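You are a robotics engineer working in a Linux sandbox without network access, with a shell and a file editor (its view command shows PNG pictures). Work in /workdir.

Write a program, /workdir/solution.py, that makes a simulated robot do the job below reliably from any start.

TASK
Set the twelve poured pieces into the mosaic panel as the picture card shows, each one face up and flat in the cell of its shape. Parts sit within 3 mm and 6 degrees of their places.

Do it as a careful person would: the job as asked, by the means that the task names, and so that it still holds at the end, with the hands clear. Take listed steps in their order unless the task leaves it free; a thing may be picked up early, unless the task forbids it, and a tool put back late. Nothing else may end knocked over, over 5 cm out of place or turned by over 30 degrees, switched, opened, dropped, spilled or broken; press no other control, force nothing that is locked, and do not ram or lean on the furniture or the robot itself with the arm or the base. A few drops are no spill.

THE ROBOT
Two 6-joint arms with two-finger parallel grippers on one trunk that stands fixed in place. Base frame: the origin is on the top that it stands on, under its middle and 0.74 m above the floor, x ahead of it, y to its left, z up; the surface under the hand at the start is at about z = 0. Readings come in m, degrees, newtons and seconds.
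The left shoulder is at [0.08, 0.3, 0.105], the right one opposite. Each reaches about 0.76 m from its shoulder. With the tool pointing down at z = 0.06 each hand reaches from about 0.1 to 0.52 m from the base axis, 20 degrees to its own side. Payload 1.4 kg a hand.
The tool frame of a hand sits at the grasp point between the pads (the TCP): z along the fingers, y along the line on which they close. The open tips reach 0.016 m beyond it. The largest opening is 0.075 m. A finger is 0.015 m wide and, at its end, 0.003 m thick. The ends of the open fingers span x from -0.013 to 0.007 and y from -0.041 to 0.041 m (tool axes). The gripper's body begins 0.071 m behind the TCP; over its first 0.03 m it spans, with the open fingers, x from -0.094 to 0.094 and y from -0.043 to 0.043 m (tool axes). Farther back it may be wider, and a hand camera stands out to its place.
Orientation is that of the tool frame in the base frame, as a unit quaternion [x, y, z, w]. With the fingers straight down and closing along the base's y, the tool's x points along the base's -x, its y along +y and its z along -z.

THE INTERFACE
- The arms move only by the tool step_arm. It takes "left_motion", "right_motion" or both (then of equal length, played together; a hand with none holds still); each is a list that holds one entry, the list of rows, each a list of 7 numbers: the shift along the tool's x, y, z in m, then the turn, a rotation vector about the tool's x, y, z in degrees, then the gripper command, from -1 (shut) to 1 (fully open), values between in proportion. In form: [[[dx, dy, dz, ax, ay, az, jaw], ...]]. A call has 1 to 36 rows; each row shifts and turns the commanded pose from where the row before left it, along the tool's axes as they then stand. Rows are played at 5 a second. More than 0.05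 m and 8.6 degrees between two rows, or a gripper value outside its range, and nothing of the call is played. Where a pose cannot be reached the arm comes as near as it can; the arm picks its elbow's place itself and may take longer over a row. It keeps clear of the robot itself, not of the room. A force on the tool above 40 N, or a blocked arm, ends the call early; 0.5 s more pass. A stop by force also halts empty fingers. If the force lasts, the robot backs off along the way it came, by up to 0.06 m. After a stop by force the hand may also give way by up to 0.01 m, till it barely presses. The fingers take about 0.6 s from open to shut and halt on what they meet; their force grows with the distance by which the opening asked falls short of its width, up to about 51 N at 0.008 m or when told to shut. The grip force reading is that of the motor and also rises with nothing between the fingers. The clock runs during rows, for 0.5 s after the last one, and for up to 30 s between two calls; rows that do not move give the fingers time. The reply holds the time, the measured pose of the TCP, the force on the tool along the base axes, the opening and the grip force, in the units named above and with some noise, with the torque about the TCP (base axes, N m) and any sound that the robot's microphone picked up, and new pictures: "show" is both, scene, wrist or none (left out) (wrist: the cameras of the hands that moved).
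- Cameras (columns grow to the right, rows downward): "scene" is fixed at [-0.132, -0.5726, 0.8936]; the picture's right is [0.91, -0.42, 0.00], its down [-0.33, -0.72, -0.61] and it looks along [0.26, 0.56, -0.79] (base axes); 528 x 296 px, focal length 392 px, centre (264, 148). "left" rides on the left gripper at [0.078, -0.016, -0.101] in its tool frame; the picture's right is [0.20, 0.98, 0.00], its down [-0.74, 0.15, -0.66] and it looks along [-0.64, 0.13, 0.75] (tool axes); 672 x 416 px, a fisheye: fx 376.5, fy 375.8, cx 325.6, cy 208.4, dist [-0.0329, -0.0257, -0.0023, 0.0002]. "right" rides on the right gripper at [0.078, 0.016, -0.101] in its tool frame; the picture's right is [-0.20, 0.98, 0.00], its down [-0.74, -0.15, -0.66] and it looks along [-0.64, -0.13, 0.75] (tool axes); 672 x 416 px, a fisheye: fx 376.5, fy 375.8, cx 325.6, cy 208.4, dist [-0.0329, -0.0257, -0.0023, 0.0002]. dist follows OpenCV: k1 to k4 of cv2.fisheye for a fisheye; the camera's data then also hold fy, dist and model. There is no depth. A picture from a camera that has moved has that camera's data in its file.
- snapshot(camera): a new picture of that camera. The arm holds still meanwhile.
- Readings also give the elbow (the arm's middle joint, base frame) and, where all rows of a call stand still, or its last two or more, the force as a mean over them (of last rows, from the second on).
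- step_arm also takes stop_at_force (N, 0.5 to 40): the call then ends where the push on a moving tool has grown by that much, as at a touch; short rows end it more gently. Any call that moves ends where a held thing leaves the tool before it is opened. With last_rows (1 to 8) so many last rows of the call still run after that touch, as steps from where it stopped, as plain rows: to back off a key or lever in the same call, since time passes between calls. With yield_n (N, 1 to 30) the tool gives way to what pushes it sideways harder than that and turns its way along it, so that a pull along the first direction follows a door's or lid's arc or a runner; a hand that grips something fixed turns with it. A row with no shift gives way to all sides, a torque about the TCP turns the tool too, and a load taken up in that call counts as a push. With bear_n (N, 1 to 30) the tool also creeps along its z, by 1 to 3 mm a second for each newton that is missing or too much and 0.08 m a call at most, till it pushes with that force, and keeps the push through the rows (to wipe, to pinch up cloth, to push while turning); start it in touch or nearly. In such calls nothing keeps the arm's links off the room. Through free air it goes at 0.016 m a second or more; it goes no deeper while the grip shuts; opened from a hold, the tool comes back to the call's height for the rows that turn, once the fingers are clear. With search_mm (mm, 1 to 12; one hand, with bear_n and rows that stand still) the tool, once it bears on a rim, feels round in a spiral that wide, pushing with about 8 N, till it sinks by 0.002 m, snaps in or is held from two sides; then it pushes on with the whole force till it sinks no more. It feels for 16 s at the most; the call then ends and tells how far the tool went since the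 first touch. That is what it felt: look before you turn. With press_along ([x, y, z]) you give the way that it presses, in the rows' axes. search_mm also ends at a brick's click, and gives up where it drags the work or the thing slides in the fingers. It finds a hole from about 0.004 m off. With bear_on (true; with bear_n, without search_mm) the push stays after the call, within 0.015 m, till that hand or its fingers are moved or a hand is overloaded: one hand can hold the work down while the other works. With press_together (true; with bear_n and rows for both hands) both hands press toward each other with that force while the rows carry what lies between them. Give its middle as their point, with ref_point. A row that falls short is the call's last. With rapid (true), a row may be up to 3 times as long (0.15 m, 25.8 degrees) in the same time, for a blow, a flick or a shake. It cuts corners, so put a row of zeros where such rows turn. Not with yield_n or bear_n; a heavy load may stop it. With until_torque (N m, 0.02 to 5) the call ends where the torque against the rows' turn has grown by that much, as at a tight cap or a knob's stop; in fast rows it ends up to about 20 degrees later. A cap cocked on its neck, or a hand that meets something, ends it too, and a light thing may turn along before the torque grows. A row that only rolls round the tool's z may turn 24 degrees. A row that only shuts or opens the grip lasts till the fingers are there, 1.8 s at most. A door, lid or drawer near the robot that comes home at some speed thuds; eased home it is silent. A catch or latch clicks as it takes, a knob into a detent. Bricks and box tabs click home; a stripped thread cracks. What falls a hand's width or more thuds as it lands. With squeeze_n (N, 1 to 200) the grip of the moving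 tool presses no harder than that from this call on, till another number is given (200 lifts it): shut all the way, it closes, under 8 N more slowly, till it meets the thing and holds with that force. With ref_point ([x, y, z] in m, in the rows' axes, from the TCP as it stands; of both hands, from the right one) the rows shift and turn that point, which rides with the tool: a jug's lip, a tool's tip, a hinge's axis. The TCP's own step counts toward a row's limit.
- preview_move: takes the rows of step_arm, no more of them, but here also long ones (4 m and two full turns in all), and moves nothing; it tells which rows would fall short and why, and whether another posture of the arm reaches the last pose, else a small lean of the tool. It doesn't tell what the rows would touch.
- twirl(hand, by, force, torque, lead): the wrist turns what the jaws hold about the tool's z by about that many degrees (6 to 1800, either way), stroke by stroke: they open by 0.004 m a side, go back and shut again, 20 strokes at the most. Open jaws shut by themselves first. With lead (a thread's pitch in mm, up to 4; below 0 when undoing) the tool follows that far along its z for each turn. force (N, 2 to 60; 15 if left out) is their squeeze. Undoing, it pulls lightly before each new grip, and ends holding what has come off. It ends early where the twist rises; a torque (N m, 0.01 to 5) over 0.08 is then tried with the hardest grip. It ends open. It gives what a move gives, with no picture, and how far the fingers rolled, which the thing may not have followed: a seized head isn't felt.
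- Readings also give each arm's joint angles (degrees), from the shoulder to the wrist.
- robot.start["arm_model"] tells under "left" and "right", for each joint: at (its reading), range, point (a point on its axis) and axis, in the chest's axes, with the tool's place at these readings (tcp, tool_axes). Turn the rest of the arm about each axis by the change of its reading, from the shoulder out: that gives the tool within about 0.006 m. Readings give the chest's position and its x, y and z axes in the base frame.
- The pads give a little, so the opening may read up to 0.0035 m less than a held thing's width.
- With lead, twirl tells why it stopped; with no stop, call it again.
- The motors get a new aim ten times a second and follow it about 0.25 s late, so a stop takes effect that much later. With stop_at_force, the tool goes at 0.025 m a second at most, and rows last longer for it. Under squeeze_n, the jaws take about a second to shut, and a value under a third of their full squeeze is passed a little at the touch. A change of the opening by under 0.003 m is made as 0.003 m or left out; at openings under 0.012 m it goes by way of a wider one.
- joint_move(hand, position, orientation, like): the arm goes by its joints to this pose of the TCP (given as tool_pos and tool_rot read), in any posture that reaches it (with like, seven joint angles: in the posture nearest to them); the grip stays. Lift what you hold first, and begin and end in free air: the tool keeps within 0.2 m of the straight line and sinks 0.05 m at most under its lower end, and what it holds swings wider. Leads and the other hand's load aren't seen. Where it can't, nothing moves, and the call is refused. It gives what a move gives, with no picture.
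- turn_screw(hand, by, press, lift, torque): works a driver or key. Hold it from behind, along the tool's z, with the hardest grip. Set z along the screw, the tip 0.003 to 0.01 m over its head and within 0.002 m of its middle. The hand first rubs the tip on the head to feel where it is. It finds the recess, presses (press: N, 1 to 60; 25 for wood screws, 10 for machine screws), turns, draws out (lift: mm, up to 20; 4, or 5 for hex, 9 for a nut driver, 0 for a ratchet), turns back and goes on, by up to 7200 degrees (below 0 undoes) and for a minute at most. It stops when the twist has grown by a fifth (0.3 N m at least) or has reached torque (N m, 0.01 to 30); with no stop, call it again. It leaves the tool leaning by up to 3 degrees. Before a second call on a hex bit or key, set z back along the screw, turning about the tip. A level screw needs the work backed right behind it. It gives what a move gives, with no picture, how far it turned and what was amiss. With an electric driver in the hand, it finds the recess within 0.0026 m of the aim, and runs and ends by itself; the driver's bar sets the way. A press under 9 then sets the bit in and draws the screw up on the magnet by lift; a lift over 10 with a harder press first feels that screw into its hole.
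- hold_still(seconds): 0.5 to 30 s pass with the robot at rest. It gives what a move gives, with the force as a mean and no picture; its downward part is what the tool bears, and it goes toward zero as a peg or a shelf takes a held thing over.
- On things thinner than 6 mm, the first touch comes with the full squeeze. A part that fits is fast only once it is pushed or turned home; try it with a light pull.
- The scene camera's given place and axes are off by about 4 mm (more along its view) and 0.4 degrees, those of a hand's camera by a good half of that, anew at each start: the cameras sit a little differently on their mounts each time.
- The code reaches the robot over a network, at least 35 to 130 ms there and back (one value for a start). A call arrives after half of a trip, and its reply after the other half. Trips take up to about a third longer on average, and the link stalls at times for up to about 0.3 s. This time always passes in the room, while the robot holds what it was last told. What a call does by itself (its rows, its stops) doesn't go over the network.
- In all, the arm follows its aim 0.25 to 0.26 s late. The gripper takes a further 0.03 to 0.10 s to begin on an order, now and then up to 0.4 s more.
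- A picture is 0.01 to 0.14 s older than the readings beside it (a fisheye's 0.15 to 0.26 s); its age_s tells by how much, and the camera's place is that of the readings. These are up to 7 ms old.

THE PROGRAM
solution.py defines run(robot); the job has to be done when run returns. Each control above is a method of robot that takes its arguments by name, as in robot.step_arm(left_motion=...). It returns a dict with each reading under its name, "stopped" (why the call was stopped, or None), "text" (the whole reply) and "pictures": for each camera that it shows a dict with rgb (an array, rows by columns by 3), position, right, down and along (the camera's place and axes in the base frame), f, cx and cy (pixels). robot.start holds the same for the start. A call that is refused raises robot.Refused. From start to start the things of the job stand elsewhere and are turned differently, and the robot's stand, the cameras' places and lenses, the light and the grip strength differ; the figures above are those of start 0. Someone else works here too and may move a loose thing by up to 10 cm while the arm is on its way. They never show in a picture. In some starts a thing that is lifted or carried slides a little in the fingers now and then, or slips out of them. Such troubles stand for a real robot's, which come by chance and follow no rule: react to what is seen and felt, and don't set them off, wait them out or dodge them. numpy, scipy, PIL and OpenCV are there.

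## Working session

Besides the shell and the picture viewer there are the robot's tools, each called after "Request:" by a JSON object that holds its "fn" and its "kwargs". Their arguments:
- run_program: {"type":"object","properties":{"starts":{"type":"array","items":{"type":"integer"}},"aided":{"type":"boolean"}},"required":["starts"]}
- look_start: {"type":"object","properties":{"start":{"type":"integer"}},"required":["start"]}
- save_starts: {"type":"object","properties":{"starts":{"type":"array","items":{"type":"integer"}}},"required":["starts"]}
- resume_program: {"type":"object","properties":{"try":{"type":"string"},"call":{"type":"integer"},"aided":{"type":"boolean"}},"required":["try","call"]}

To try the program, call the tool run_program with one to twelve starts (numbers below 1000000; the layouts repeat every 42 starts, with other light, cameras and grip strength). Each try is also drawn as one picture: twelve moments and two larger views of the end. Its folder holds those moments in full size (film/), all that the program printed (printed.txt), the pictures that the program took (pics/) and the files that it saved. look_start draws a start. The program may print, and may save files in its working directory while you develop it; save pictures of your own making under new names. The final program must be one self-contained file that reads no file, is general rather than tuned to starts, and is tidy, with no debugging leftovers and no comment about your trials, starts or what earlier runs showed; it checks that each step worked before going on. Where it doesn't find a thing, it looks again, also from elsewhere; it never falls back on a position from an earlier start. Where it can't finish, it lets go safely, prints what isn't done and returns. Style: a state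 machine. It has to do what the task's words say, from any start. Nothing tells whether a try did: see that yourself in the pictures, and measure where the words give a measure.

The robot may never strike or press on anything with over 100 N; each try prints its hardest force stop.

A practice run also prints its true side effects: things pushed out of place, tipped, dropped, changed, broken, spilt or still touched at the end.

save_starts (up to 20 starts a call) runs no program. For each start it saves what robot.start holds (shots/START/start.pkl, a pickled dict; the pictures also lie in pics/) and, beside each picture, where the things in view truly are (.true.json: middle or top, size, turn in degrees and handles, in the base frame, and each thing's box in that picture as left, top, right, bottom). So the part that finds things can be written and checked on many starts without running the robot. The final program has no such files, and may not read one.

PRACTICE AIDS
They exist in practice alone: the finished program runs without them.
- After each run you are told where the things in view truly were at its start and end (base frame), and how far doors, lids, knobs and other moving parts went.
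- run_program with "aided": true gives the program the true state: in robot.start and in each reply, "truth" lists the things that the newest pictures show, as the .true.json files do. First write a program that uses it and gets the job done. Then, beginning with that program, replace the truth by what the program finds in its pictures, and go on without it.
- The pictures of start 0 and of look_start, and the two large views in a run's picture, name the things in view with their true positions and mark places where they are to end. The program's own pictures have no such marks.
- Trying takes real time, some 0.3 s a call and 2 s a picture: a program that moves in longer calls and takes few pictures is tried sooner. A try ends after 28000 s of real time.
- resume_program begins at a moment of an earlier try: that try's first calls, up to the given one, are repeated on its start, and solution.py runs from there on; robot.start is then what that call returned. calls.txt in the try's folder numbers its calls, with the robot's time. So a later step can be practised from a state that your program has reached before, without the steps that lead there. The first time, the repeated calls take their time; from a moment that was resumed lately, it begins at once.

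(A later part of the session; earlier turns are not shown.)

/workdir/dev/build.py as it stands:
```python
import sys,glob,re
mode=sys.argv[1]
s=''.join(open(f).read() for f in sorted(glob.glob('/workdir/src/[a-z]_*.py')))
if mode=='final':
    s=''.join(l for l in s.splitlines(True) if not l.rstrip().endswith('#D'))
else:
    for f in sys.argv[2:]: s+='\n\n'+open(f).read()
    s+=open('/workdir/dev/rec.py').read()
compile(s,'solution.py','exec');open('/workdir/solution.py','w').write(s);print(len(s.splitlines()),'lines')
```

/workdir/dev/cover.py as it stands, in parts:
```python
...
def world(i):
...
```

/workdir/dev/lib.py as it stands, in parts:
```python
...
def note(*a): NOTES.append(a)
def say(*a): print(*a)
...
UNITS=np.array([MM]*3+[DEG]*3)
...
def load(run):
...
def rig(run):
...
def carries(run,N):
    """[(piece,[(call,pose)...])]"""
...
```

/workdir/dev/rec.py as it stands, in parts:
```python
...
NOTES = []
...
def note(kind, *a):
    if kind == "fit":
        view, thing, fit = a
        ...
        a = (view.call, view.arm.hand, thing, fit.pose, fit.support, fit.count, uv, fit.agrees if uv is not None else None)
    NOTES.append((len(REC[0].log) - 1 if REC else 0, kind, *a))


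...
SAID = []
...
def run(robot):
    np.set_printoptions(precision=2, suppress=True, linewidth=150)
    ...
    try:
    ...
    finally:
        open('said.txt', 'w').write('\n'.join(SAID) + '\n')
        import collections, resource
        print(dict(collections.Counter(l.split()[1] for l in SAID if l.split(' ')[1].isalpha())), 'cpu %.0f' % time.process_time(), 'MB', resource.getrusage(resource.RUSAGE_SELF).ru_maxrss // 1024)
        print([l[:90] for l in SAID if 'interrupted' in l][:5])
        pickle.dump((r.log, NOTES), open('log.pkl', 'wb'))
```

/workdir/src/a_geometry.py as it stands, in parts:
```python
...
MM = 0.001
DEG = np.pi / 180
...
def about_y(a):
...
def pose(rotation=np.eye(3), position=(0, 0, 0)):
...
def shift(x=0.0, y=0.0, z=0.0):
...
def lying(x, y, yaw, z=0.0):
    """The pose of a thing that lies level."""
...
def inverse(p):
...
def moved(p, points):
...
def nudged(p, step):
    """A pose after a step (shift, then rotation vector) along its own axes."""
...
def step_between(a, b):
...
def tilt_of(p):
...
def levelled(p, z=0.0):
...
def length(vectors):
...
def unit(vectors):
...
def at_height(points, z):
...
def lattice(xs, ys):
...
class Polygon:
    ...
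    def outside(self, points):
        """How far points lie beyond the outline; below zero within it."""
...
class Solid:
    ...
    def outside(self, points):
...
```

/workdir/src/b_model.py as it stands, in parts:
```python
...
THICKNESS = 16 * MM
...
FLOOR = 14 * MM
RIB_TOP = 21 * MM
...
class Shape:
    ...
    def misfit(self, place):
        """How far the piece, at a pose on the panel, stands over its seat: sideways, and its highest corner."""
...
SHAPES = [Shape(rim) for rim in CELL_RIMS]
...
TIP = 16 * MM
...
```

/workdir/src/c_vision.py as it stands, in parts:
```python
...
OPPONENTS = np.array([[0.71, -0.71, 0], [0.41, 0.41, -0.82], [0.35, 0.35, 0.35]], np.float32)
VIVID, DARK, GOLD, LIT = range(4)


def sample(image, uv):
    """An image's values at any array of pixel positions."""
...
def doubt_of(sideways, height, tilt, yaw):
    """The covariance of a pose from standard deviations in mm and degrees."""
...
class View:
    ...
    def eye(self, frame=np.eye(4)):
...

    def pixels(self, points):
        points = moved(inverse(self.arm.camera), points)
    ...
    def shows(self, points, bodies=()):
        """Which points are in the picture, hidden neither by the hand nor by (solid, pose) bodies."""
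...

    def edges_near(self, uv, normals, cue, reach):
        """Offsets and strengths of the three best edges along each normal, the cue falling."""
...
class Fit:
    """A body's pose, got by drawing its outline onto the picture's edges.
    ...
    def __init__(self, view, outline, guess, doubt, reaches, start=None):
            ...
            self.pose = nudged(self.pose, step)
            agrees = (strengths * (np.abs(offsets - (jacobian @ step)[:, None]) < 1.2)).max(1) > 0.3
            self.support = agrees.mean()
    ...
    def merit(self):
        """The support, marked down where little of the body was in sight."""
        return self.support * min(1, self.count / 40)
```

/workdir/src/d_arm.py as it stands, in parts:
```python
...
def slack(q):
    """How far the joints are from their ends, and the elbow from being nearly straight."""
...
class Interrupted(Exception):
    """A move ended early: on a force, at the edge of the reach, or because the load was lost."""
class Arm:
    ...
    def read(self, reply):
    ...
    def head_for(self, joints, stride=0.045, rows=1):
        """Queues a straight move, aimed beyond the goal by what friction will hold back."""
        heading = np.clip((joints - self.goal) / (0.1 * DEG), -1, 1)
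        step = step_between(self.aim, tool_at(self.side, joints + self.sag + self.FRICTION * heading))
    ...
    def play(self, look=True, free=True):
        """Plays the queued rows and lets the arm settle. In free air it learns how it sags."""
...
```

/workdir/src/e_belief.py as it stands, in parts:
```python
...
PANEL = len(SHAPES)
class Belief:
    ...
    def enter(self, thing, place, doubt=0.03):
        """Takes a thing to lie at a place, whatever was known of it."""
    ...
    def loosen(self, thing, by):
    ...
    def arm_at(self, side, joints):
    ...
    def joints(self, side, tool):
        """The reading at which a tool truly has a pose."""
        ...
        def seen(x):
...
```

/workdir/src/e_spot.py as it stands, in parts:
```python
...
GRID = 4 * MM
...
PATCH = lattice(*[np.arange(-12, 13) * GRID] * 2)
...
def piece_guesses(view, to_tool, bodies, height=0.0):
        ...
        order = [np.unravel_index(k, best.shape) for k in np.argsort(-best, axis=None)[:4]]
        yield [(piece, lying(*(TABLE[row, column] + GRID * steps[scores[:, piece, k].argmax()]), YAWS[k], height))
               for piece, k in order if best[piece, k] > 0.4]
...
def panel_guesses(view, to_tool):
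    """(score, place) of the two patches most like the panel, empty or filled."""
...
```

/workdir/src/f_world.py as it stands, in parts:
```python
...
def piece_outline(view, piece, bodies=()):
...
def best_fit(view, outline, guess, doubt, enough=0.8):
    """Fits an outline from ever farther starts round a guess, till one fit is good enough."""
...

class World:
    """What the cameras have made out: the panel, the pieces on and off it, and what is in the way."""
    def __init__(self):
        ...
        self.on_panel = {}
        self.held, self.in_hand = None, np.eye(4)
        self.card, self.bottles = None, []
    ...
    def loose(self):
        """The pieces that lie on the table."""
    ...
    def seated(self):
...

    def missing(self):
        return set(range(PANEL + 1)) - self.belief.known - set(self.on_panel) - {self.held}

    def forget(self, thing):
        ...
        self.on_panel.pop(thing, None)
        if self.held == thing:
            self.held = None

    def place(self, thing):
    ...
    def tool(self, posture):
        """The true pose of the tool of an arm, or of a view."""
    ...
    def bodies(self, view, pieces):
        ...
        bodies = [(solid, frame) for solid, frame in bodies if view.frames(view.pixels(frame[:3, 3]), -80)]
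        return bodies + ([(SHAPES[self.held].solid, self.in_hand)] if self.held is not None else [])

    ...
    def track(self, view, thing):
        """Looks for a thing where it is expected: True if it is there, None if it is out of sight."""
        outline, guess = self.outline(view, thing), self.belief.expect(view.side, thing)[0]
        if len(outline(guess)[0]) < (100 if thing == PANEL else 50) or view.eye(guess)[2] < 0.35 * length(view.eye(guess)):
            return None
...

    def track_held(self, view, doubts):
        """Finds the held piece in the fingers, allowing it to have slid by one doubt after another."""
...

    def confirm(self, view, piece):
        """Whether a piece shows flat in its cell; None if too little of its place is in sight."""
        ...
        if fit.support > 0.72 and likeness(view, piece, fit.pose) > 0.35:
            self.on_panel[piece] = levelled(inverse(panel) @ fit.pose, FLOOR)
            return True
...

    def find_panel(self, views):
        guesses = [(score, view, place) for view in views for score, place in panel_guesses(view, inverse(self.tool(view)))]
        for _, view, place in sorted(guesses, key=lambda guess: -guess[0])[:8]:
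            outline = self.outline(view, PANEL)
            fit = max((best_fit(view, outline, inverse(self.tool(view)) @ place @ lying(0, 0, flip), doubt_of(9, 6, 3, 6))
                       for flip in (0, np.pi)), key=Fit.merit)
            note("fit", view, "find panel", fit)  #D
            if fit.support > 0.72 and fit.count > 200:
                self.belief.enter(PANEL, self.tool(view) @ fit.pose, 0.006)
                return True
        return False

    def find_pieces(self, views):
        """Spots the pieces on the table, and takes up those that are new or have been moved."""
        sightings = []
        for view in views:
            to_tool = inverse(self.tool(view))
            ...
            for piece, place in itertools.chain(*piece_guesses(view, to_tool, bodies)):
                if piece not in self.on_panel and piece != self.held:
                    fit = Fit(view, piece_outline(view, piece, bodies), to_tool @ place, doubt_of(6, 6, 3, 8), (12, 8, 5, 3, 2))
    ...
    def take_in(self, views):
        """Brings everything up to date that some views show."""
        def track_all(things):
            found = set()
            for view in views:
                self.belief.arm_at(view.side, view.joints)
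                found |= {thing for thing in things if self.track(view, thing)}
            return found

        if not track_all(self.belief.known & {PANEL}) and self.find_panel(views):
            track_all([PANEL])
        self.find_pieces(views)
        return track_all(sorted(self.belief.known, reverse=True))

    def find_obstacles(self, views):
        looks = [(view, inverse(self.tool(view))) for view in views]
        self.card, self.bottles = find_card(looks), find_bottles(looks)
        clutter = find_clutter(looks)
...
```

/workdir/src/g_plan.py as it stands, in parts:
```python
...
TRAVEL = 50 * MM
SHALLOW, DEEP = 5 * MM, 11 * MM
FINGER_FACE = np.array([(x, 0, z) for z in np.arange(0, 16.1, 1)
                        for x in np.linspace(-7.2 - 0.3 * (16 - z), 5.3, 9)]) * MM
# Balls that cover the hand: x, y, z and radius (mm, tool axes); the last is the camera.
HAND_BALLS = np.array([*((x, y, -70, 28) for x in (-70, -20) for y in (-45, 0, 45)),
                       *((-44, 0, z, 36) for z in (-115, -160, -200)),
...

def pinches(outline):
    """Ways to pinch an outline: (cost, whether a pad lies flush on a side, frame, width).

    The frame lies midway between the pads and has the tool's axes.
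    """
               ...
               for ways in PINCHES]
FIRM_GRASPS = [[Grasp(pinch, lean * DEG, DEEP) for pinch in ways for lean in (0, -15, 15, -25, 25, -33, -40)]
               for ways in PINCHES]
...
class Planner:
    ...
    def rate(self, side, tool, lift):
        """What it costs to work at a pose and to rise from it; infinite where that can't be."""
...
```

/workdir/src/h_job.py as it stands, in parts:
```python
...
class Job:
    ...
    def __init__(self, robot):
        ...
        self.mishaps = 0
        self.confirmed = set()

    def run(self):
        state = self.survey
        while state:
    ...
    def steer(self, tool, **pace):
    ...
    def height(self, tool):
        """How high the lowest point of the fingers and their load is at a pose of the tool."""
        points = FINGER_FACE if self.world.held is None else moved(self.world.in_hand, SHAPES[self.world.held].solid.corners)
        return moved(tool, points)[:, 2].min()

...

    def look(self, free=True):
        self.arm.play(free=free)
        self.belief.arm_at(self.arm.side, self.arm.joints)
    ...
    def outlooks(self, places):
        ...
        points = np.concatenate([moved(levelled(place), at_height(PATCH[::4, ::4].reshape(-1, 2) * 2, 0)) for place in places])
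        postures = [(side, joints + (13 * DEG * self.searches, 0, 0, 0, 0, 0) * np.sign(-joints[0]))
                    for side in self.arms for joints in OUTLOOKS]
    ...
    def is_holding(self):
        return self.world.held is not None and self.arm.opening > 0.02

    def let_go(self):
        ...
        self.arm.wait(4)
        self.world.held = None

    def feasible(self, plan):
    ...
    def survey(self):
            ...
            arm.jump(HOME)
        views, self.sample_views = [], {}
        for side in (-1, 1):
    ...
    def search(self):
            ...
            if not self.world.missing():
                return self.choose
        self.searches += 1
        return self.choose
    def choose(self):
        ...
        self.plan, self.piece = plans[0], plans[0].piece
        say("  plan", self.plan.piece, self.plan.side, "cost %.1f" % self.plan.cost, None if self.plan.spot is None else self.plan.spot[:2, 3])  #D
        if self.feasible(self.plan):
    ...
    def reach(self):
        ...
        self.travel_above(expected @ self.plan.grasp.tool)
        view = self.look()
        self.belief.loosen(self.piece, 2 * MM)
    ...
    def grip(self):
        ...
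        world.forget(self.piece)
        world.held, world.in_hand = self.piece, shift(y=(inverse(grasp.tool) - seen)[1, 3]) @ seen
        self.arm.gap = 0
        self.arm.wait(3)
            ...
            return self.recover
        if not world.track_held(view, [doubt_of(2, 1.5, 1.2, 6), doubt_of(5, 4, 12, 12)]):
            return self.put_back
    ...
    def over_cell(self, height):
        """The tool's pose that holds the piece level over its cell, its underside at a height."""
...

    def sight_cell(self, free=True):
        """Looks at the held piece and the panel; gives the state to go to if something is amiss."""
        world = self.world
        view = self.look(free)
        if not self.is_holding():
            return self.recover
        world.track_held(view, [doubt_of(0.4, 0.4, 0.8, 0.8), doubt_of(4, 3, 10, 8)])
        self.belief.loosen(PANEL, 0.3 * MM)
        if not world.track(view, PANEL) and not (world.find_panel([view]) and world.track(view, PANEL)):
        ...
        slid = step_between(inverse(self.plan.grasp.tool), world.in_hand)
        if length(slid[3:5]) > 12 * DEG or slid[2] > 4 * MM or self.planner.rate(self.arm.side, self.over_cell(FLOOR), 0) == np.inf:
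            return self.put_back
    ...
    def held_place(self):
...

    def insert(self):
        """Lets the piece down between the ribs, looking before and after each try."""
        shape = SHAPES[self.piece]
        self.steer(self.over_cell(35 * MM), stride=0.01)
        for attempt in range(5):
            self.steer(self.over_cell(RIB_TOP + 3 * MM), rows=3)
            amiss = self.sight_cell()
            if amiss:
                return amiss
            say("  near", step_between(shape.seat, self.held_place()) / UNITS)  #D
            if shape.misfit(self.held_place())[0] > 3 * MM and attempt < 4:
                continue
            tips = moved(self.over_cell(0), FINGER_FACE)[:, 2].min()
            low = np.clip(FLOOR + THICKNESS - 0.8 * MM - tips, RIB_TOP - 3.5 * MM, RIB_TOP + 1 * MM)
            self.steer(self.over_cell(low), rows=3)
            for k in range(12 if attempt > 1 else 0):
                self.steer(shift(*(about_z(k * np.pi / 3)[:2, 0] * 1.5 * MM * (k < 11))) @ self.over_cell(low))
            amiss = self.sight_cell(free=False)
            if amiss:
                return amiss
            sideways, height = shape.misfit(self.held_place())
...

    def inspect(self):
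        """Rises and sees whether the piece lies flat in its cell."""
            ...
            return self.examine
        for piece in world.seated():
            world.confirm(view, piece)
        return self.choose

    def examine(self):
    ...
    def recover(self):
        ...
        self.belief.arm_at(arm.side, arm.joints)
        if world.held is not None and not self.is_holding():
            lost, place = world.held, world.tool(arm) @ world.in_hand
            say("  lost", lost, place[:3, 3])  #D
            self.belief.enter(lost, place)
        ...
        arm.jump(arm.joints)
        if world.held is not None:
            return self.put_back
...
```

View /tmp/a.png

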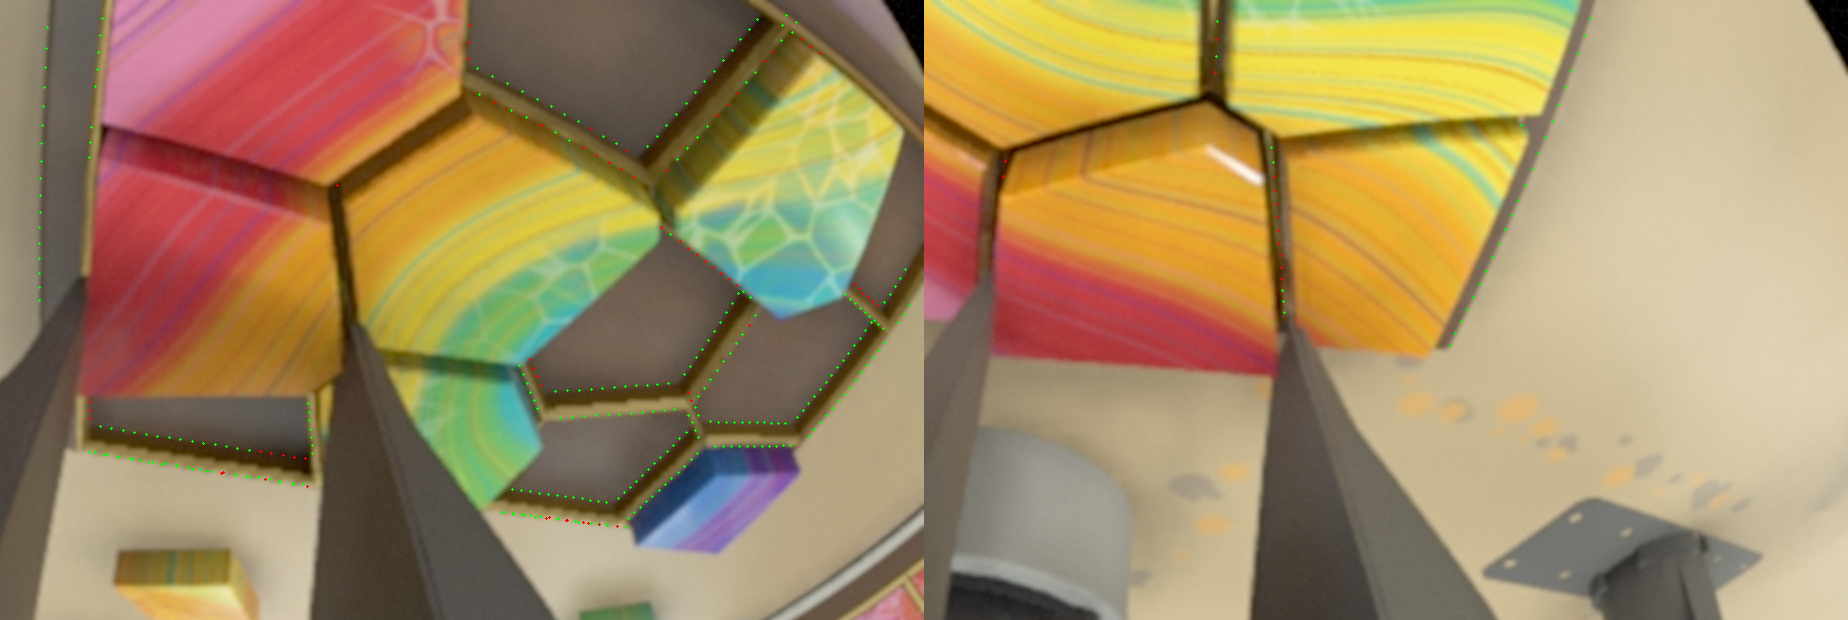

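```bash
cd /workdir && cat > dev/ed.py <<'EOF'
def sub(f,a,b,n=1):
    p='/workdir/src/'+f;import glob;p=glob.glob(p+'*')[0];s=open(p).read()
    assert s.count(a)>=1,(f,a[:60]);assert n!=1 or s.count(a)==1,('many',f,a[:60])
    open(p,'w').write(s.replace(a,b))
def between(f,a,z,b):
    import glob;p=glob.glob('/workdir/src/'+f+'*')[0];s=open(p).read();i=s.index(a);j=s.index(z,i+1) if z else len(s)
    open(p,'w').write(s[:i]+b+s[j:])
EOF
cd dev && python - <<'EOF'
from ed import *
sub('a_','import collections\n','import collections\nimport functools\n')
sub('c_','''    def edges_near(self''','''    @functools.cached_property
    def grain(self):
        tint = self.colour[..., :2] / (self.colour[..., 2:] + 20)
        return cv2.GaussianBlur(tint, (0, 0), 0.8) - cv2.GaussianBlur(tint, (0, 0), 3)

    def pattern(self, points):
        """The fine marbling at a list of points, whatever the light, as one unit vector."""
        return unit(sample(self.grain, self.pixels(points)).reshape(*points.shape[:-2], -1))

    def edges_near(self''')
sub('c_','''        return self.support * min(1, self.count / 40)
''','''        return self.support * min(1, self.count / 40)

''')
sub('c_','''(np.abs(offsets - (jacobian @ step)[:, None]) < 1.2)).max(1) > 0.3''','''(np.abs(offsets - (jacobian @ step)[:, None]) < SLOP[cue, None])).max(1) > 0.3''')
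sub('c_','''VIVID, DARK, GOLD, LIT = range(4)
''','''VIVID, DARK, GOLD, LIT = range(4)
SLOP = np.array([1.2, 1.2, 1.2, 1.8])
''')
sub('f_','''class World:''','''class Load:
    """A piece in the fingers. Its marbling shows how it has slid since the last look."""

    def __init__(self, piece, in_hand):
        self.piece, self.in_hand = piece, in_hand
        self.points = self.marbling = None

    def measure(self, view):
        """Finds the piece by its outline; False if it doesn't show."""
        outline = piece_outline(view, self.piece)
        fit = best_fit(view, outline, self.in_hand, doubt_of(2, 1.5, 1.2, 6))
        if fit.support < 0.85:
            slid = best_fit(view, outline, self.in_hand, doubt_of(5, 4, 12, 12))
            fit = slid if slid.support > fit.support + 0.12 else fit
        note("fit", view, "held", fit)  #D
        if fit.support > 0.7:
            self.remember(view, fit.pose)
        return fit.support > 0.7

    def remember(self, view, in_hand):
        points = PATCH.reshape(-1, 2)
        points = np.concatenate([points + offset for offset in itertools.product(np.arange(3) * GRID / 3, repeat=2)])
        points = at_height(points[SHAPES[self.piece].outline.outside(points) < -2.5 * MM], THICKNESS)
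        self.in_hand, self.points = in_hand, points[view.shows(moved(in_hand, points))]
        self.marbling = view.pattern(moved(in_hand, self.points))

    def patterns(self, view, poses):
        return view.pattern(np.array([moved(p, self.points) for p in poses]))

    def align(self, view, start):
        """The pose near a start where the marbling matches best, and how well it does."""
        steps = np.eye(7, 6, -1) * (0.2 * MM, 0.2 * MM, 0.2 * MM, 0.4 * DEG, 0.4 * DEG, 0.4 * DEG)
        for _ in range(12):
            here, *beside = self.patterns(view, [nudged(start, step) for step in steps])
            slopes = beside - here
            start = nudged(start, np.linalg.solve(slopes @ slopes.T + 1e-4 * np.eye(6), slopes @ (self.marbling - here)) @ steps[1:])
        return self.patterns(view, [start])[0] @ self.marbling, start

    def follow(self, view):
        """Brings the pose in the hand up to date; False if the piece can't be made out."""
        unmoved = self.patterns(view, [self.in_hand])[0] @ self.marbling
        match, in_hand = self.align(view, self.in_hand)
        if match < 0.6:
            slid = [shift(x * MM, 0, TIP + z * MM) @ pose(about_y(tilt * DEG)) @ shift(z=-TIP) @ self.in_hand
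                    for x in np.arange(-8, 8.1, 0.8) for z in range(-2, 8, 2) for tilt in range(-20, 21, 5)]
            scores = np.concatenate([self.patterns(view, part) @ self.marbling for part in np.array_split(slid, 9)])
            match, in_hand = max([(match, in_hand)] + [self.align(view, slid[k]) for k in np.argsort(-scores)[:3]],
                                 key=lambda option: option[0])
        say("  marbling %.2f %.2f" % (unmoved, match), step_between(self.in_hand, in_hand) / UNITS)  #D
        if match < 0.35:
            return self.measure(view)
        self.remember(view, in_hand if match > unmoved + 0.05 else self.in_hand)
        return True


class World:''')
between('f_','    def track_held(','    def confirm(','')
sub('f_','self.held, self.in_hand = None, np.eye(4)','self.load = None')
sub('f_',' - set(self.on_panel) - {self.held}',' - set(self.on_panel) - self.held()')
sub('f_','''    def missing(self):''','''    def held(self):
        return {self.load.piece} if self.load else set()

    def missing(self):''')
sub('f_','''        if self.held == thing:
            self.held = None
''','')
sub('f_','([(SHAPES[self.held].solid, self.in_hand)] if self.held is not None else [])','[(SHAPES[piece].solid, self.load.in_hand) for piece in self.held()]')
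sub('f_','piece not in self.on_panel and piece != self.held:','piece not in self.on_panel and piece not in self.held():')
sub('f_','''self.on_panel[piece] = levelled(inverse(panel) @ fit.pose, FLOOR)''','''self.on_panel[piece] = SHAPES[piece].seat''')
between('f_','    def find_panel(','    def find_pieces(','''    def find_panel(self, views):
        """Seeks the panel anywhere on the table that the views look down on."""
        guesses = [(score, view, place) for view in views for score, place in panel_guesses(view, inverse(self.tool(view)))
                   if view.looks_down_on(inverse(self.tool(view)) @ place)]
        for _, view, place in sorted(guesses, key=lambda guess: -guess[0])[:8]:
            outline = self.outline(view, PANEL)
            fit = max((best_fit(view, outline, inverse(self.tool(view)) @ place @ lying(0, 0, flip), doubt_of(9, 6, 3, 6))
                       for flip in (0, np.pi)), key=Fit.merit)
            note("fit", view, "find panel", fit)  #D
            found = self.tool(view) @ fit.pose
            if fit.support > 0.72 and fit.count > 200 and abs(found[2, 3]) < 0.03 and tilt_of(found) < 10 * DEG:
                self.belief.enter(PANEL, found, 0.006)
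                return True
        return False

''')
sub('f_','''or view.eye(guess)[2] < 0.35 * length(view.eye(guess)):''','''or not view.looks_down_on(guess):''')
sub('c_','''    def pixels(self, points):''','''    def looks_down_on(self, frame):
        return self.eye(frame)[2] > 0.35 * length(self.eye(frame))

    def pixels(self, points):''')
between('f_','        def track_all(things):','    def find_obstacles(','''        def track_all(things):
            outcomes = collections.defaultdict(set)
            for view in views:
                self.belief.arm_at(view.side, view.joints)
                for thing in things:
                    outcomes[self.track(view, thing)].add(thing)
            return outcomes

        panel = track_all(self.belief.known & {PANEL})
        if not panel[True] and not panel[None] - panel[False] and self.find_panel(views):
            panel = track_all([PANEL])
        self.find_pieces(views)
        return panel[True] | track_all(self.loose())[True]

''')
sub('e_spot','yield [(piece, lying(','yield [(int(piece), lying(')
# planner
sub('g_','SHALLOW, DEEP = 5 * MM, 11 * MM','SHALLOW, DEEP = 6.5 * MM, 11 * MM')
between('g_','HAND_BALLS = ','\n\n\ndef pinches','''HAND_BALLS = np.array([*((x, y, -86, 17) for x in (-80, -45, -10) for y in (-29, 29)),
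                       *((x, y, -55, 15) for x in (-55, -30, -5) for y in (-46, 46)),
                       *((-15, y, -22, 12) for y in (-38, 38)),
                       *((-44, 0, z, 34) for z in (-120, -160, -200)),
                       (30, 0, -110, 28), (78, 0, -101, 30)]) * MM''')
sub('g_','(0, -15, 15, -25, 25, -33, -40)','(0, -15, 15, -25, 25, -33, -40, -46)')
# arm
sub('d_','''        heading = np.clip(''','''        if slack(joints) < -4 * DEG:
            raise Interrupted("the goal is beyond the joints' range")
        heading = np.clip(''')
# job
sub('h_',"(13 * DEG * self.searches, 0, 0, 0, 0, 0) * np.sign(-joints[0]))","np.eye(6)[0] * np.sign(-joints[0]) * 13 * DEG * self.searches)")
sub('h_','''        points = FINGER_FACE if self.world.held is None else moved(self.world.in_hand, SHAPES[self.world.held].solid.corners)
''','''        load = self.world.load
        points = moved(load.in_hand, SHAPES[load.piece].solid.corners) if load else FINGER_FACE
''')
sub('h_','return self.world.held is not None and self.arm.opening > 0.02','return self.arm.opening > 0.02')
sub('h_','        self.world.held = None\n','        self.world.load = None\n')
sub('h_','''        world.held, world.in_hand = self.piece, shift(y=(inverse(grasp.tool) - seen)[1, 3]) @ seen
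''','''        world.load = Load(self.piece, shift(y=inverse(grasp.tool)[1, 3] - seen[1, 3]) @ seen)
''')
sub('h_','if not world.track_held(view, [doubt_of(2, 1.5, 1.2, 6), doubt_of(5, 4, 12, 12)]):','if not world.load.measure(view):')
sub('h_','''        world.track_held(view, [doubt_of(0.4, 0.4, 0.8, 0.8), doubt_of(4, 3, 10, 8)])
        self.belief.loosen(PANEL, 0.3 * MM)''','''        if not world.load.follow(view):
            return self.put_back
        self.belief.loosen(PANEL, 0.3 * MM)''')
sub('h_','''        world.track_held(view, [doubt_of(0.4, 0.4, 0.8, 0.8), doubt_of(4, 3, 10, 8)])
''','''        if world.load.marbling is not None:
            world.load.follow(view)
''')
sub('h_','world.in_hand','world.load.in_hand',0)
sub('h_','''slid[2] > 4 * MM or self.planner.rate(self.arm.side, self.over_cell(FLOOR), 0) == np.inf:''','''slid[2] > 5 * MM or slack(self.belief.joints(self.arm.side, self.over_cell(FLOOR))) < 0:''')
between('h_','    def insert(self):','    def inspect(self):','''    def insert(self):
        """Lines the piece up just over the ribs, and lets it in once it is seen to clear them."""
        shape = SHAPES[self.piece]
        for attempt in range(16):
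            tips = moved(self.over_cell(0), FINGER_FACE)[:, 2].min()
            low = max(RIB_TOP + 1.5 * MM, FLOOR + THICKNESS + 1.5 * MM - tips)
            off = shape.misfit(self.held_place())[0] > 3.5 * MM or attempt == 0
            self.steer(self.over_cell(FLOOR + THICKNESS + 5 * MM if off else low), rows=2, stride=6 * MM)
            amiss = self.sight_cell()
            if amiss:
                return amiss
            sideways, height = shape.misfit(self.held_place())
            say("  near", step_between(shape.seat, self.held_place()) / UNITS, "%.1f %.1f" % (sideways / MM, height / MM))  #D
            if sideways < (0.6 + 0.05 * attempt) * MM and height < low - FLOOR + 3 * MM:
                self.world.on_panel[self.piece] = self.held_place()
                self.let_go()
                return self.inspect
        return self.put_back

''')
sub('h_','''        for piece in world.seated():
            world.confirm(view, piece)
        return self.choose
''','''        return self.choose
''')
sub('h_','''        if world.held is not None and not self.is_holding():
            lost, place = world.held, world.tool(arm) @ world.load.in_hand
''','''        if world.load and not self.is_holding():
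            lost, place = world.load.piece, world.tool(arm) @ world.load.in_hand
            world.load = None
''')
sub('h_','if world.held is not None:','if world.load:')
sub('h_','''    def sight_cell(self, free=True):''','''    def sight_cell(self):''')
sub('h_','view = self.look(free)','view = self.look()')
sub('h_','''    def look(self, free=True):
        self.arm.play(free=free)''','''    def look(self):
        self.arm.play()''')
EOF
grep -n "\.held\b[^(]" ../src/*; cat > t.py <<'EOF'
from lib import *
for run in ('011_start0','011_start15','011_start2','011_start37'):
    L,N,view=rig(run)
    for k,seq in carries(run,N):
        l=Load(k,seq[0][1]);l.remember(view(seq[0][0]),seq[0][1]);out=[]
        import lib;lib.say=lambda *a:out.append(a)
        t=time.time()
        for c,_ in seq[1:]: l.follow(view(c))
        big=[o for o in out if np.abs(o[1]).max()>.6 or float(o[0].split()[2])<.7]
        if big: print(run,k,seq[0][0],'%.1fs'%(time.time()-t),big,'total',step_between(seq[0][1],l.in_hand)/UNITS)
EOF
python t.py; python cover.py 8 37 39
```

```text
011_start0 10 48 0.3s [('  marbling 0.98 0.98', array([ 0.74,  0.22,  0.99, -0.32, -0.35,  0.09]))] total [0. 0. 0. 0. 0. 0.]
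011_start0 7 74 0.3s [('  marbling 0.94 0.95', array([ 0.75,  0.31,  1.11,  1.97, -1.53, -0.94])), ('  marbling 0.98 0.99', array([-0.37, -0.14, -0.52, -1.45,  1.  ,  0.65]))] total [0. 0. 0. 0. 0. 0.]
011_start0 11 99 0.2s [('  marbling 0.93 0.95', array([ 0.68,  1.23, -0.04,  4.2 , -2.51,  1.93])), ('  marbling 0.95 0.95', array([-0.5 ,  0.88,  1.48, -1.22,  2.48, -1.15])), ('  marbling 0.98 0.98', array([0.02, 0.98, 0.75, 0.94, 0.42, 0.21]))] total [0. 0. 0. 0. 0. 0.]
011_start0 8 110 0.4s [('  marbling 0.75 0.74', array([ 2.91,  3.55,  3.64, -0.07, -6.45,  0.05])), ('  marbling 0.95 0.95', array([ 0.67,  0.68,  1.16, -0.57, -1.11,  0.32])), ('  marbling 0.97 0.97', array([-0.25,  0.28,  0.16,  0.58,  1.11, -0.06])), ('  marbling 0.98 0.98', array([ 0.3 ,  0.73,  0.62, -0.34, -0.04,  0.15])), ('  marbling 0.92 0.95', array([-0.22,  1.02,  0.24,  1.6 ,  1.44, -0.74])), ('  marbling 0.95 0.95', array([ 0.76,  1.31,  1.29, -0.9 , -0.83,  0.1 ]))] total [0. 0. 0. 0. 0. 0.]
011_start0 4 122 0.2s [('  marbling 0.04 0.93', array([-0.44,  0.02,  2.07,  5.7 ,  1.78,  0.24]))] total [-0.44  0.02  2.07  5.7   1.78  0.24]
011_start0 4 151 0.2s [('  marbling 0.66 0.61', array([ 0.87,  4.91,  4.45,  2.93, -0.43, -0.75])), ('  marbling 0.92 0.93', array([ 0.67,  1.12,  1.22,  0.54, -1.1 ,  0.3 ])), ('  marbling 0.95 0.95', array([ 0.24,  0.75,  0.75,  0.51, -0.33, -0.13])), ('  marbling 0.96 0.96', array([ 0.32,  0.71,  0.67,  0.39, -0.45,  0.19]))] total [0. 0. 0. 0. 0. 0.]
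011_start15 10 22 0.2s [('  marbling 0.79 0.97', array([ 2.24,  0.75,  2.23, -0.22, -1.11,  1.07]))] total [ 2.24  0.75  2.23 -0.22 -1.11  1.07]
011_start15 6 31 0.2s [('  marbling 0.98 0.98', array([ 0.17, -0.46,  0.55, -0.63,  0.15,  0.45]))] total [0. 0. 0. 0. 0. 0.]
011_start15 3 42 0.2s [('  marbling 0.97 0.96', array([ 0.71,  0.11,  0.98, -0.02, -1.04, -0.16]))] total [0. 0. 0. 0. 0. 0.]
011_start15 7 60 0.2s [('  marbling 0.96 0.97', array([-0.17,  1.75, -0.62,  3.07,  1.14, -0.75])), ('  marbling 0.97 0.98', array([-0.09, -0.47, -0.07, -1.41,  0.12,  0.48])), ('  marbling 0.99 0.99', array([-0.05,  0.31, -0.25,  0.78,  0.02, -0.2 ]))] total [0. 0. 0. 0. 0. 0.]
011_start15 8 70 0.1s [('  marbling 0.92 0.95', array([-0.36, -0.82,  0.2 , -2.61,  0.51, -2.08])), ('  marbling 0.98 0.99', array([ 0.9 ,  0.74, -0.64,  2.07, -1.02,  1.73])), ('  marbling 0.99 0.99', array([ 0.02,  0.4 ,  0.04,  1.24, -0.16,  1.01]))] total [0. 0. 0. 0. 0. 0.]
011_start15 7 79 0.2s [('  marbling 0.96 0.97', array([-0.31,  0.89, -0.64,  0.57,  1.08, -0.06])), ('  marbling 0.97 0.97', array([ 0.73, -1.19,  1.37,  0.09, -2.05, -0.41])), ('  marbling 0.98 0.98', array([-0.4 ,  0.61, -0.67, -0.19,  1.27,  0.26])), ('  marbling 0.97 0.97', array([ 0.32, -0.56,  0.44, -0.65, -0.9 ,  0.11]))] total [0. 0. 0. 0. 0. 0.]
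011_start15 2 92 0.1s [('  marbling 0.97 0.97', array([ 0.12,  0.37, -0.29,  0.63, -0.25, -0.18]))] total [0. 0. 0. 0. 0. 0.]
011_start15 11 101 0.2s [('  marbling 0.97 0.96', array([ 0.16,  1.22,  0.69,  1.91, -0.4 ,  0.91])), ('  marbling 0.98 0.98', array([ 0.16,  0.89,  0.41,  1.69, -0.49,  0.73])), ('  marbling 0.99 0.99', array([-0.06,  0.65,  0.54,  0.7 ,  0.22,  0.25]))] total [0. 0. 0. 0. 0. 0.]
011_start15 9 109 0.3s [('  marbling 0.88 0.89', array([ 0.68,  0.51,  1.31, -0.13, -0.99,  0.98]))] total [0. 0. 0. 0. 0. 0.]
011_start15 4 119 0.5s [('  marbling 0.92 0.91', array([ 0.35,  1.49,  1.4 ,  0.46, -0.45,  0.14])), ('  marbling 0.87 0.87', array([ 0.29,  1.6 ,  1.39,  0.76, -0.39, -0.11])), ('  marbling 0.92 0.92', array([-0.15,  1.57,  1.22,  1.12,  0.58, -0.84])), ('  marbling 0.91 0.91', array([ 0.06,  1.19,  0.98,  0.68,  0.12, -0.27]))] total [0. 0. 0. 0. 0. 0.]
011_start15 5 147 0.3s [('  marbling 0.96 0.95', array([-0.34,  0.54, -0.53,  1.37,  0.46,  0.02]))] total [0. 0. 0. 0. 0. 0.]
011_start15 7 157 0.6s [('  marbling 0.95 0.95', array([ 0.06,  1.61, -0.24,  4.14,  0.29, -0.74])), ('  marbling 0.99 0.98', array([ 0.02,  1.07, -0.4 ,  3.06, -0.03, -0.52])), ('  marbling 0.99 0.99', array([ 0.14,  0.74, -0.11,  2.4 , -0.43, -0.48])), ('  marbling 0.99 0.99', array([ 0.01,  0.75, -0.23,  2.24, -0.03, -0.4 ])), ('  marbling 0.99 0.99', array([-0.04,  0.96, -0.43,  2.61,  0.19, -0.46])), ('  marbling 0.99 0.98', array([-0.23,  0.81, -0.62,  1.93,  0.76, -0.23])), ('  marbling 0.98 0.98', array([-0.15,  0.96, -0.47,  2.33,  0.65, -0.37])), ('  marbling 0.98 0.98', array([ 0.28,  0.57,  0.1 ,  1.9 , -0.85, -0.45])), ('  marbling 0.98 0.98', array([ 0.  ,  0.61, -0.2 ,  1.64,  0.08, -0.26])), ('  marbling 0.99 0.99', array([-0.09,  0.84, -0.38,  2.27,  0.35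, -0.35])), ('  marbling 0.96 0.98', array([-0.32, -0.68, -0.57, -2.51,  0.74,  0.6 ]))] total [0. 0. 0. 0. 0. 0.]
011_start15 7 174 0.4s [('  marbling 0.80 0.81', array([ 0.39, -0.87,  0.43, -1.01, -1.04,  0.34])), ('  marbling 0.85 0.86', array([ 0.26,  0.47,  0.27,  0.82,  0.07, -0.61])), ('  marbling 0.91 0.93', array([ 0.76, -3.36,  1.75, -1.3 , -2.72,  0.03])), ('  marbling 0.95 0.96', array([-0.19,  0.67, -0.32, -0.15,  0.89,  0.23])), ('  marbling 0.85 0.94', array([ 0.13, -2.38,  0.76, -4.16, -0.31,  2.3 ]))] total [ 0.13 -2.38  0.76 -4.16 -0.31  2.3 ]
011_start15 7 191 0.2s [('  marbling 0.99 0.99', array([ 0.92, -0.03, -0.84,  0.05, -0.64,  0.32])), ('  marbling 0.99 0.99', array([-1.02,  0.38,  1.04,  1.11,  0.46,  0.64])), ('  marbling 0.99 0.99', array([-0.24,  0.23,  0.29,  0.75, -0.02,  0.6 ]))] total [0. 0. 0. 0. 0. 0.]
011_start2 6 38 0.3s [('  marbling 0.97 0.97', array([ 0.28,  0.95,  0.63,  1.02, -0.17,  0.6 ]))] total [0. 0. 0. 0. 0. 0.]
011_start2 7 50 0.1s [('  marbling 0.96 0.96', array([-0.3 ,  0.59,  0.82,  0.39,  0.41,  0.04])), ('  marbling 0.97 0.97', array([-0.22,  0.99,  0.85,  0.71,  0.56,  0.16])), ('  marbling 0.98 0.97', array([-0.48,  1.36,  1.36,  0.89,  1.04,  0.06]))] total [0. 0. 0. 0. 0. 0.]
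011_start2 5 58 0.1s [('  marbling 0.94 0.94', array([-0.11,  1.19,  1.19,  0.03,  0.53, -0.29])), ('  marbling 0.98 0.98', array([ 0.02,  0.6 ,  0.58,  0.07, -0.02,  0.12]))] total [0. 0. 0. 0. 0. 0.]
011_start2 2 91 0.1s [('  marbling 0.92 0.91', array([ 0.59,  1.35, -1.02,  1.86, -0.42, -0.25])), ('  marbling 0.97 0.97', array([ 0.32,  0.58, -0.3 ,  1.05, -0.42, -0.26]))] total [0. 0. 0. 0. 0. 0.]
011_start2 4 101 0.2s [('  marbling 0.74 0.74', array([ 0.8 ,  0.37, -0.62,  0.51, -0.38,  0.02])), ('  marbling 0.95 0.95', array([ 0.7 ,  0.71, -0.84,  1.  , -0.1 ,  0.21])), ('  marbling 0.96 0.96', array([ 0.48,  0.46, -0.56,  0.63, -0.11,  0.14]))] total [0. 0. 0. 0. 0. 0.]
011_start2 9 110 0.2s [('  marbling 0.92 0.92', array([-0.97,  0.24,  0.98,  0.98,  0.84,  1.28])), ('  marbling 0.93 0.93', array([ 0.21,  0.46, -0.12,  1.37, -0.34,  0.63])), ('  marbling 0.97 0.97', array([-0.24,  0.65,  0.1 ,  1.59,  0.37,  0.77]))] total [0. 0. 0. 0. 0. 0.]
011_start2 8 119 0.2s [('  marbling 0.96 0.96', array([ 0.29,  0.65, -0.57,  0.95, -0.7 ,  0.09])), ('  marbling 0.96 0.96', array([ 0.37,  1.05, -0.71,  1.73, -0.71,  0.05])), ('  marbling 0.96 0.96', array([ 0.27,  0.77, -0.41,  1.85, -0.65,  0.13]))] total [0. 0. 0. 0. 0. 0.]
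011_start2 11 127 0.2s [('  marbling 0.90 0.91', array([ 0.05, -2.02,  1.32, -2.53,  0.31,  1.58])), ('  marbling 0.92 0.93', array([-0.72,  1.23, -1.52, -0.83,  2.08,  1.03]))] total [0. 0. 0. 0. 0. 0.]
011_start2 11 143 0.4s [('  marbling 0.92 0.91', array([ 0.72,  2.72,  1.14,  6.28, -1.66,  1.68])), ('  marbling 0.96 0.95', array([0.23, 1.99, 1.15, 3.88, 0.12, 0.84])), ('  marbling 0.96 0.95', array([ 0.35,  2.28,  1.19,  4.74, -0.28,  1.03])), ('  marbling 0.96 0.96', array([ 0.32,  2.  ,  1.06,  4.09, -0.27,  0.99])), ('  marbling 0.96 0.96', array([0.2 , 1.96, 1.17, 3.91, 0.12, 0.87])), ('  marbling 0.96 0.95', array([ 0.31,  2.1 ,  1.02,  4.93, -0.55,  1.19])), ('  marbling 0.96 0.96', array([ 0.35,  2.05,  1.06,  4.06, -0.22,  0.87])), ('  marbling 0.95 0.96', array([ 0.4 ,  1.92,  0.74,  4.84, -0.93,  1.17]))] total [0. 0. 0. 0. 0. 0.]
011_start2 11 157 0.3s [('  marbling 0.40 0.49', array([  0.74,  -3.29,   2.02, -10.9 ,   4.49,   6.63]))] total [  0.74  -3.29   2.02 -10.9    4.49   6.63]
011_start37 4 22 0.2s [('  marbling 0.98 0.98', array([ 0.12,  0.51, -0.45,  0.78,  0.47,  0.49]))] total [0. 0. 0. 0. 0. 0.]
011_start37 5 30 0.2s [('  marbling 0.96 0.96', array([ 1.  ,  0.9 , -1.09,  2.03, -0.51,  0.14]))] total [0. 0. 0. 0. 0. 0.]
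011_start37 10 40 0.1s [('  marbling 0.92 0.91', array([ 2.07,  0.64,  2.44, -0.03, -1.51,  0.  ]))] total [0. 0. 0. 0. 0. 0.]
011_start37 3 51 0.3s [('  marbling 0.65 0.58', array([ 3.93,  0.95,  3.14, -0.59, -1.76, -0.43])), ('  marbling 0.96 0.96', array([ 1.29,  0.19,  0.82, -0.69, -0.85,  0.06]))] total [0. 0. 0. 0. 0. 0.]
011_start37 7 59 0.1s [('  marbling 0.93 0.94', array([ 0.33,  0.88,  0.28,  2.19, -0.38, -0.79])), ('  marbling 0.98 0.98', array([-0.09,  0.51, -0.37,  0.68,  0.28, -0.15]))] total [0. 0. 0. 0. 0. 0.]
011_start37 9 67 0.2s [('  marbling 0.83 0.90', array([-0.22, -2.78,  1.34, -2.79,  1.74,  2.03]))] total [-0.22 -2.78  1.34 -2.79  1.74  2.03]
011_start37 8 86 0.1s [('  marbling 0.96 0.97', array([-0.69,  0.23, -0.85, -0.81,  2.19,  0.22]))] total [0. 0. 0. 0. 0. 0.]
011_start37 1 105 0.1s [('  marbling 0.90 0.88', array([ 1.94,  1.97, -1.24,  0.48, -0.16, -0.05]))] total [0. 0. 0. 0. 0. 0.]
8 11 card [ 0.5  -0.08] 2 []
37 12 card None 0 ['6@(0.60,0.62) 7.9', '11@(0.62,0.06) NONE']
39 12 card [ 0.55 -0.14] 2 ['1@(0.59,0.13) NONE']
```

```bash
cd /workdir/dev && python - <<'EOF'
from ed import *
between('f_','class Load:','class World:','''class Load:
    """A piece in the fingers. Its marbling tells whether it has slid since the last look."""

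    FACE = lattice(*[np.arange(-36, 37, 1.5) * MM] * 2)
    SLIDES = [shift(x * MM, 0, TIP + z * MM) @ pose(about_y(tilt * DEG)) @ shift(z=-TIP)
              for x in np.arange(-8, 8.1, 0.8) for z in range(-2, 8, 2) for tilt in range(-20, 21, 5)]

    def __init__(self, piece, in_hand):
        self.piece, self.in_hand = piece, in_hand
        self.points = self.marbling = None

    def remember(self, view, in_hand):
        points = at_height(self.FACE[SHAPES[self.piece].outline.outside(self.FACE) < -2.5 * MM], THICKNESS)
        self.in_hand, self.points = in_hand, points[view.shows(moved(in_hand, points))]
        self.marbling = view.pattern(moved(in_hand, self.points))

    def match(self, view, in_hand):
        return view.pattern(moved(in_hand, self.points)) @ self.marbling

    def measure(self, view):
        """Finds the piece by its outline alone; False if it doesn't show."""
        outline = piece_outline(view, self.piece)
        fit = best_fit(view, outline, self.in_hand, doubt_of(2, 1.5, 1.2, 6))
        if fit.support < 0.85:
            slid = best_fit(view, outline, self.in_hand, doubt_of(5, 4, 12, 12))
            fit = slid if slid.support > fit.support + 0.12 else fit
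        note("fit", view, "held", fit)  #D
        if fit.support > 0.75:
            self.remember(view, fit.pose)
        return fit.support > 0.75

    def follow(self, view):
        """Keeps the pose in the hand unless another suits both outline and marbling clearly better."""
        if self.marbling is None:
            return self.measure(view)
        outline = piece_outline(view, self.piece)
        still = Fit(view, outline, self.in_hand, doubt_of(0.02, 0.02, 0.02, 0.02), (2,))
        options = [(still.support + self.match(view, self.in_hand) + 0.12, still)]
        if options[0][0] < 1.9:
            starts = sorted((slide @ self.in_hand for slide in self.SLIDES), key=lambda start: -self.match(view, start))
            fits = [Fit(view, outline, start, doubt_of(1, 1, 2, 2), (5, 3, 2)) for start in starts[:5]]
            fits.append(best_fit(view, outline, self.in_hand, doubt_of(4, 3, 10, 8)))
            options += [(fit.support + self.match(view, fit.pose), fit) for fit in fits]
        score, best = max(options, key=lambda option: option[0])
        note("fit", view, "held", best)  #D
        if best is not still or score < 1.4: say("  slid %.2f -> %.2f" % (options[0][0], score), step_between(self.in_hand, best.pose) / UNITS)  #D
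        if score < 1.15:
            return self.measure(view)
        self.remember(view, self.in_hand if best is still else best.pose)
        return True


''')
sub('h_','''        if world.load.marbling is not None:
            world.load.follow(view)
''','''        world.load.follow(view)
''')
EOF
cat > t.py <<'EOF'
from lib import *
import lib
for run in ('011_start0','011_start15','011_start2','011_start37'):
    L,N,view=rig(run)
    for k,seq in carries(run,N):
        l=Load(k,seq[0][1]);l.remember(view(seq[0][0]),seq[0][1])
        for c,_ in seq[1:]:
            lib.say=lambda *a:print(run,k,seq[0][0],c,*a,'%.1fs'%(time.time()-t));t=time.time();l.follow(view(c))
EOF
python t.py
```

```text
011_start0 8 110 116   slid 1.87 -> 1.93 [ 0.1   0.74  0.5   0.55  0.22 -1.32] 0.2s
011_start0 4 122 126   slid 0.49 -> 1.92 [-0.31  0.62  2.76  6.04  1.66  0.28] 0.2s
011_start0 2 160 165   slid 1.67 -> 1.83 [-1.36  0.73  2.56  0.11  1.7  -0.89] 0.2s
011_start15 10 22 23   slid 1.55 -> 1.93 [0.79 0.32 0.75 0.13 0.35 0.95] 0.2s
011_start15 8 70 73   slid 1.64 -> 1.82 [-2.02 -0.92  1.73 -0.84 -0.7  -0.59] 0.2s
011_start15 7 174 176   slid 1.43 -> 1.71 [-0.42 -1.39  0.77  0.11  0.04  0.69] 0.2s
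011_start15 7 174 182   slid 1.65 -> 1.74 [ 0.52  0.91 -0.4  -0.51 -0.39 -1.01] 0.2s
011_start37 8 86 88   slid 1.89 -> 1.93 [-0.03 -0.8   0.66  0.08 -0.04  0.29] 0.2s
```

```bash
cd /workdir/dev && python - <<'EOF'
from ed import *
between('f_','        still = Fit(view, outline, self.in_hand, doubt_of(0.02','        score, best = max(','''        still = Fit(view, outline, self.in_hand, doubt_of(0.02, 0.02, 0.02, 0.02), (2,))
        unmoved = self.match(view, self.in_hand)
        options = [(still.support + unmoved + 0.12, still)]
        if unmoved < 0.95:
            starts = sorted((slide @ self.in_hand for slide in self.SLIDES), key=lambda start: -self.match(view, start))
            fits = [Fit(view, outline, start, doubt_of(1, 1, 2, 2), (5, 3, 2)) for start in starts[:5]]
            fits.append(best_fit(view, outline, self.in_hand, doubt_of(4, 3, 10, 8)))
            options += [(fit.support + self.match(view, fit.pose), fit) for fit in fits if self.match(view, fit.pose) > unmoved]
''')
sub('h_','''        self.confirmed = set()
''','''        self.confirmed = set()
        self.sample_views = {}
        self.stance = None
''')
sub('h_','views, self.sample_views = [], {}','views = []')
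sub('h_','''        say("  plan",''','''        note("world", self.world)  #D
        say("  plan",''')
EOF
python t.py; python - <<'EOF'
p='/workdir/dev/rec.py';s=open(p).read()
s=s.replace('''    NOTES.append((len''','''    if kind == "world":
        w = a[0]; a = (w.belief.mean.copy(), w.belief.covariance.astype(np.float32), dict(w.belief.last), set(w.belief.known), dict(w.on_panel))
    NOTES.append((len''')
s=s.replace('''        print([l[:90] for l in SAID if 'interrupted' in l][:5])''','''        print([l[:70] for l in SAID if 'interrupted' in l][:4])''')
open(p,'w').write(s)
EOF
cd ..; python dev/build.py dev; free -m
```

```text
011_start0 8 110 116   slid 1.87 -> 1.93 [ 0.1   0.74  0.5   0.55  0.22 -1.32] 0.2s
011_start0 4 122 126   slid 0.49 -> 1.92 [-0.31  0.62  2.76  6.04  1.66  0.28] 0.2s
011_start15 10 22 23   slid 1.55 -> 1.93 [0.79 0.32 0.75 0.13 0.35 0.95] 0.2s
011_start15 7 174 177   slid 1.32 -> 1.32 [-0. -0.  0.  0. -0. -0.] 0.1s
1798 lines
               total        used        free      shared  buff/cache   available
Mem:            3984         356        3460          13         389        3628
Swap:              0           0           0
```

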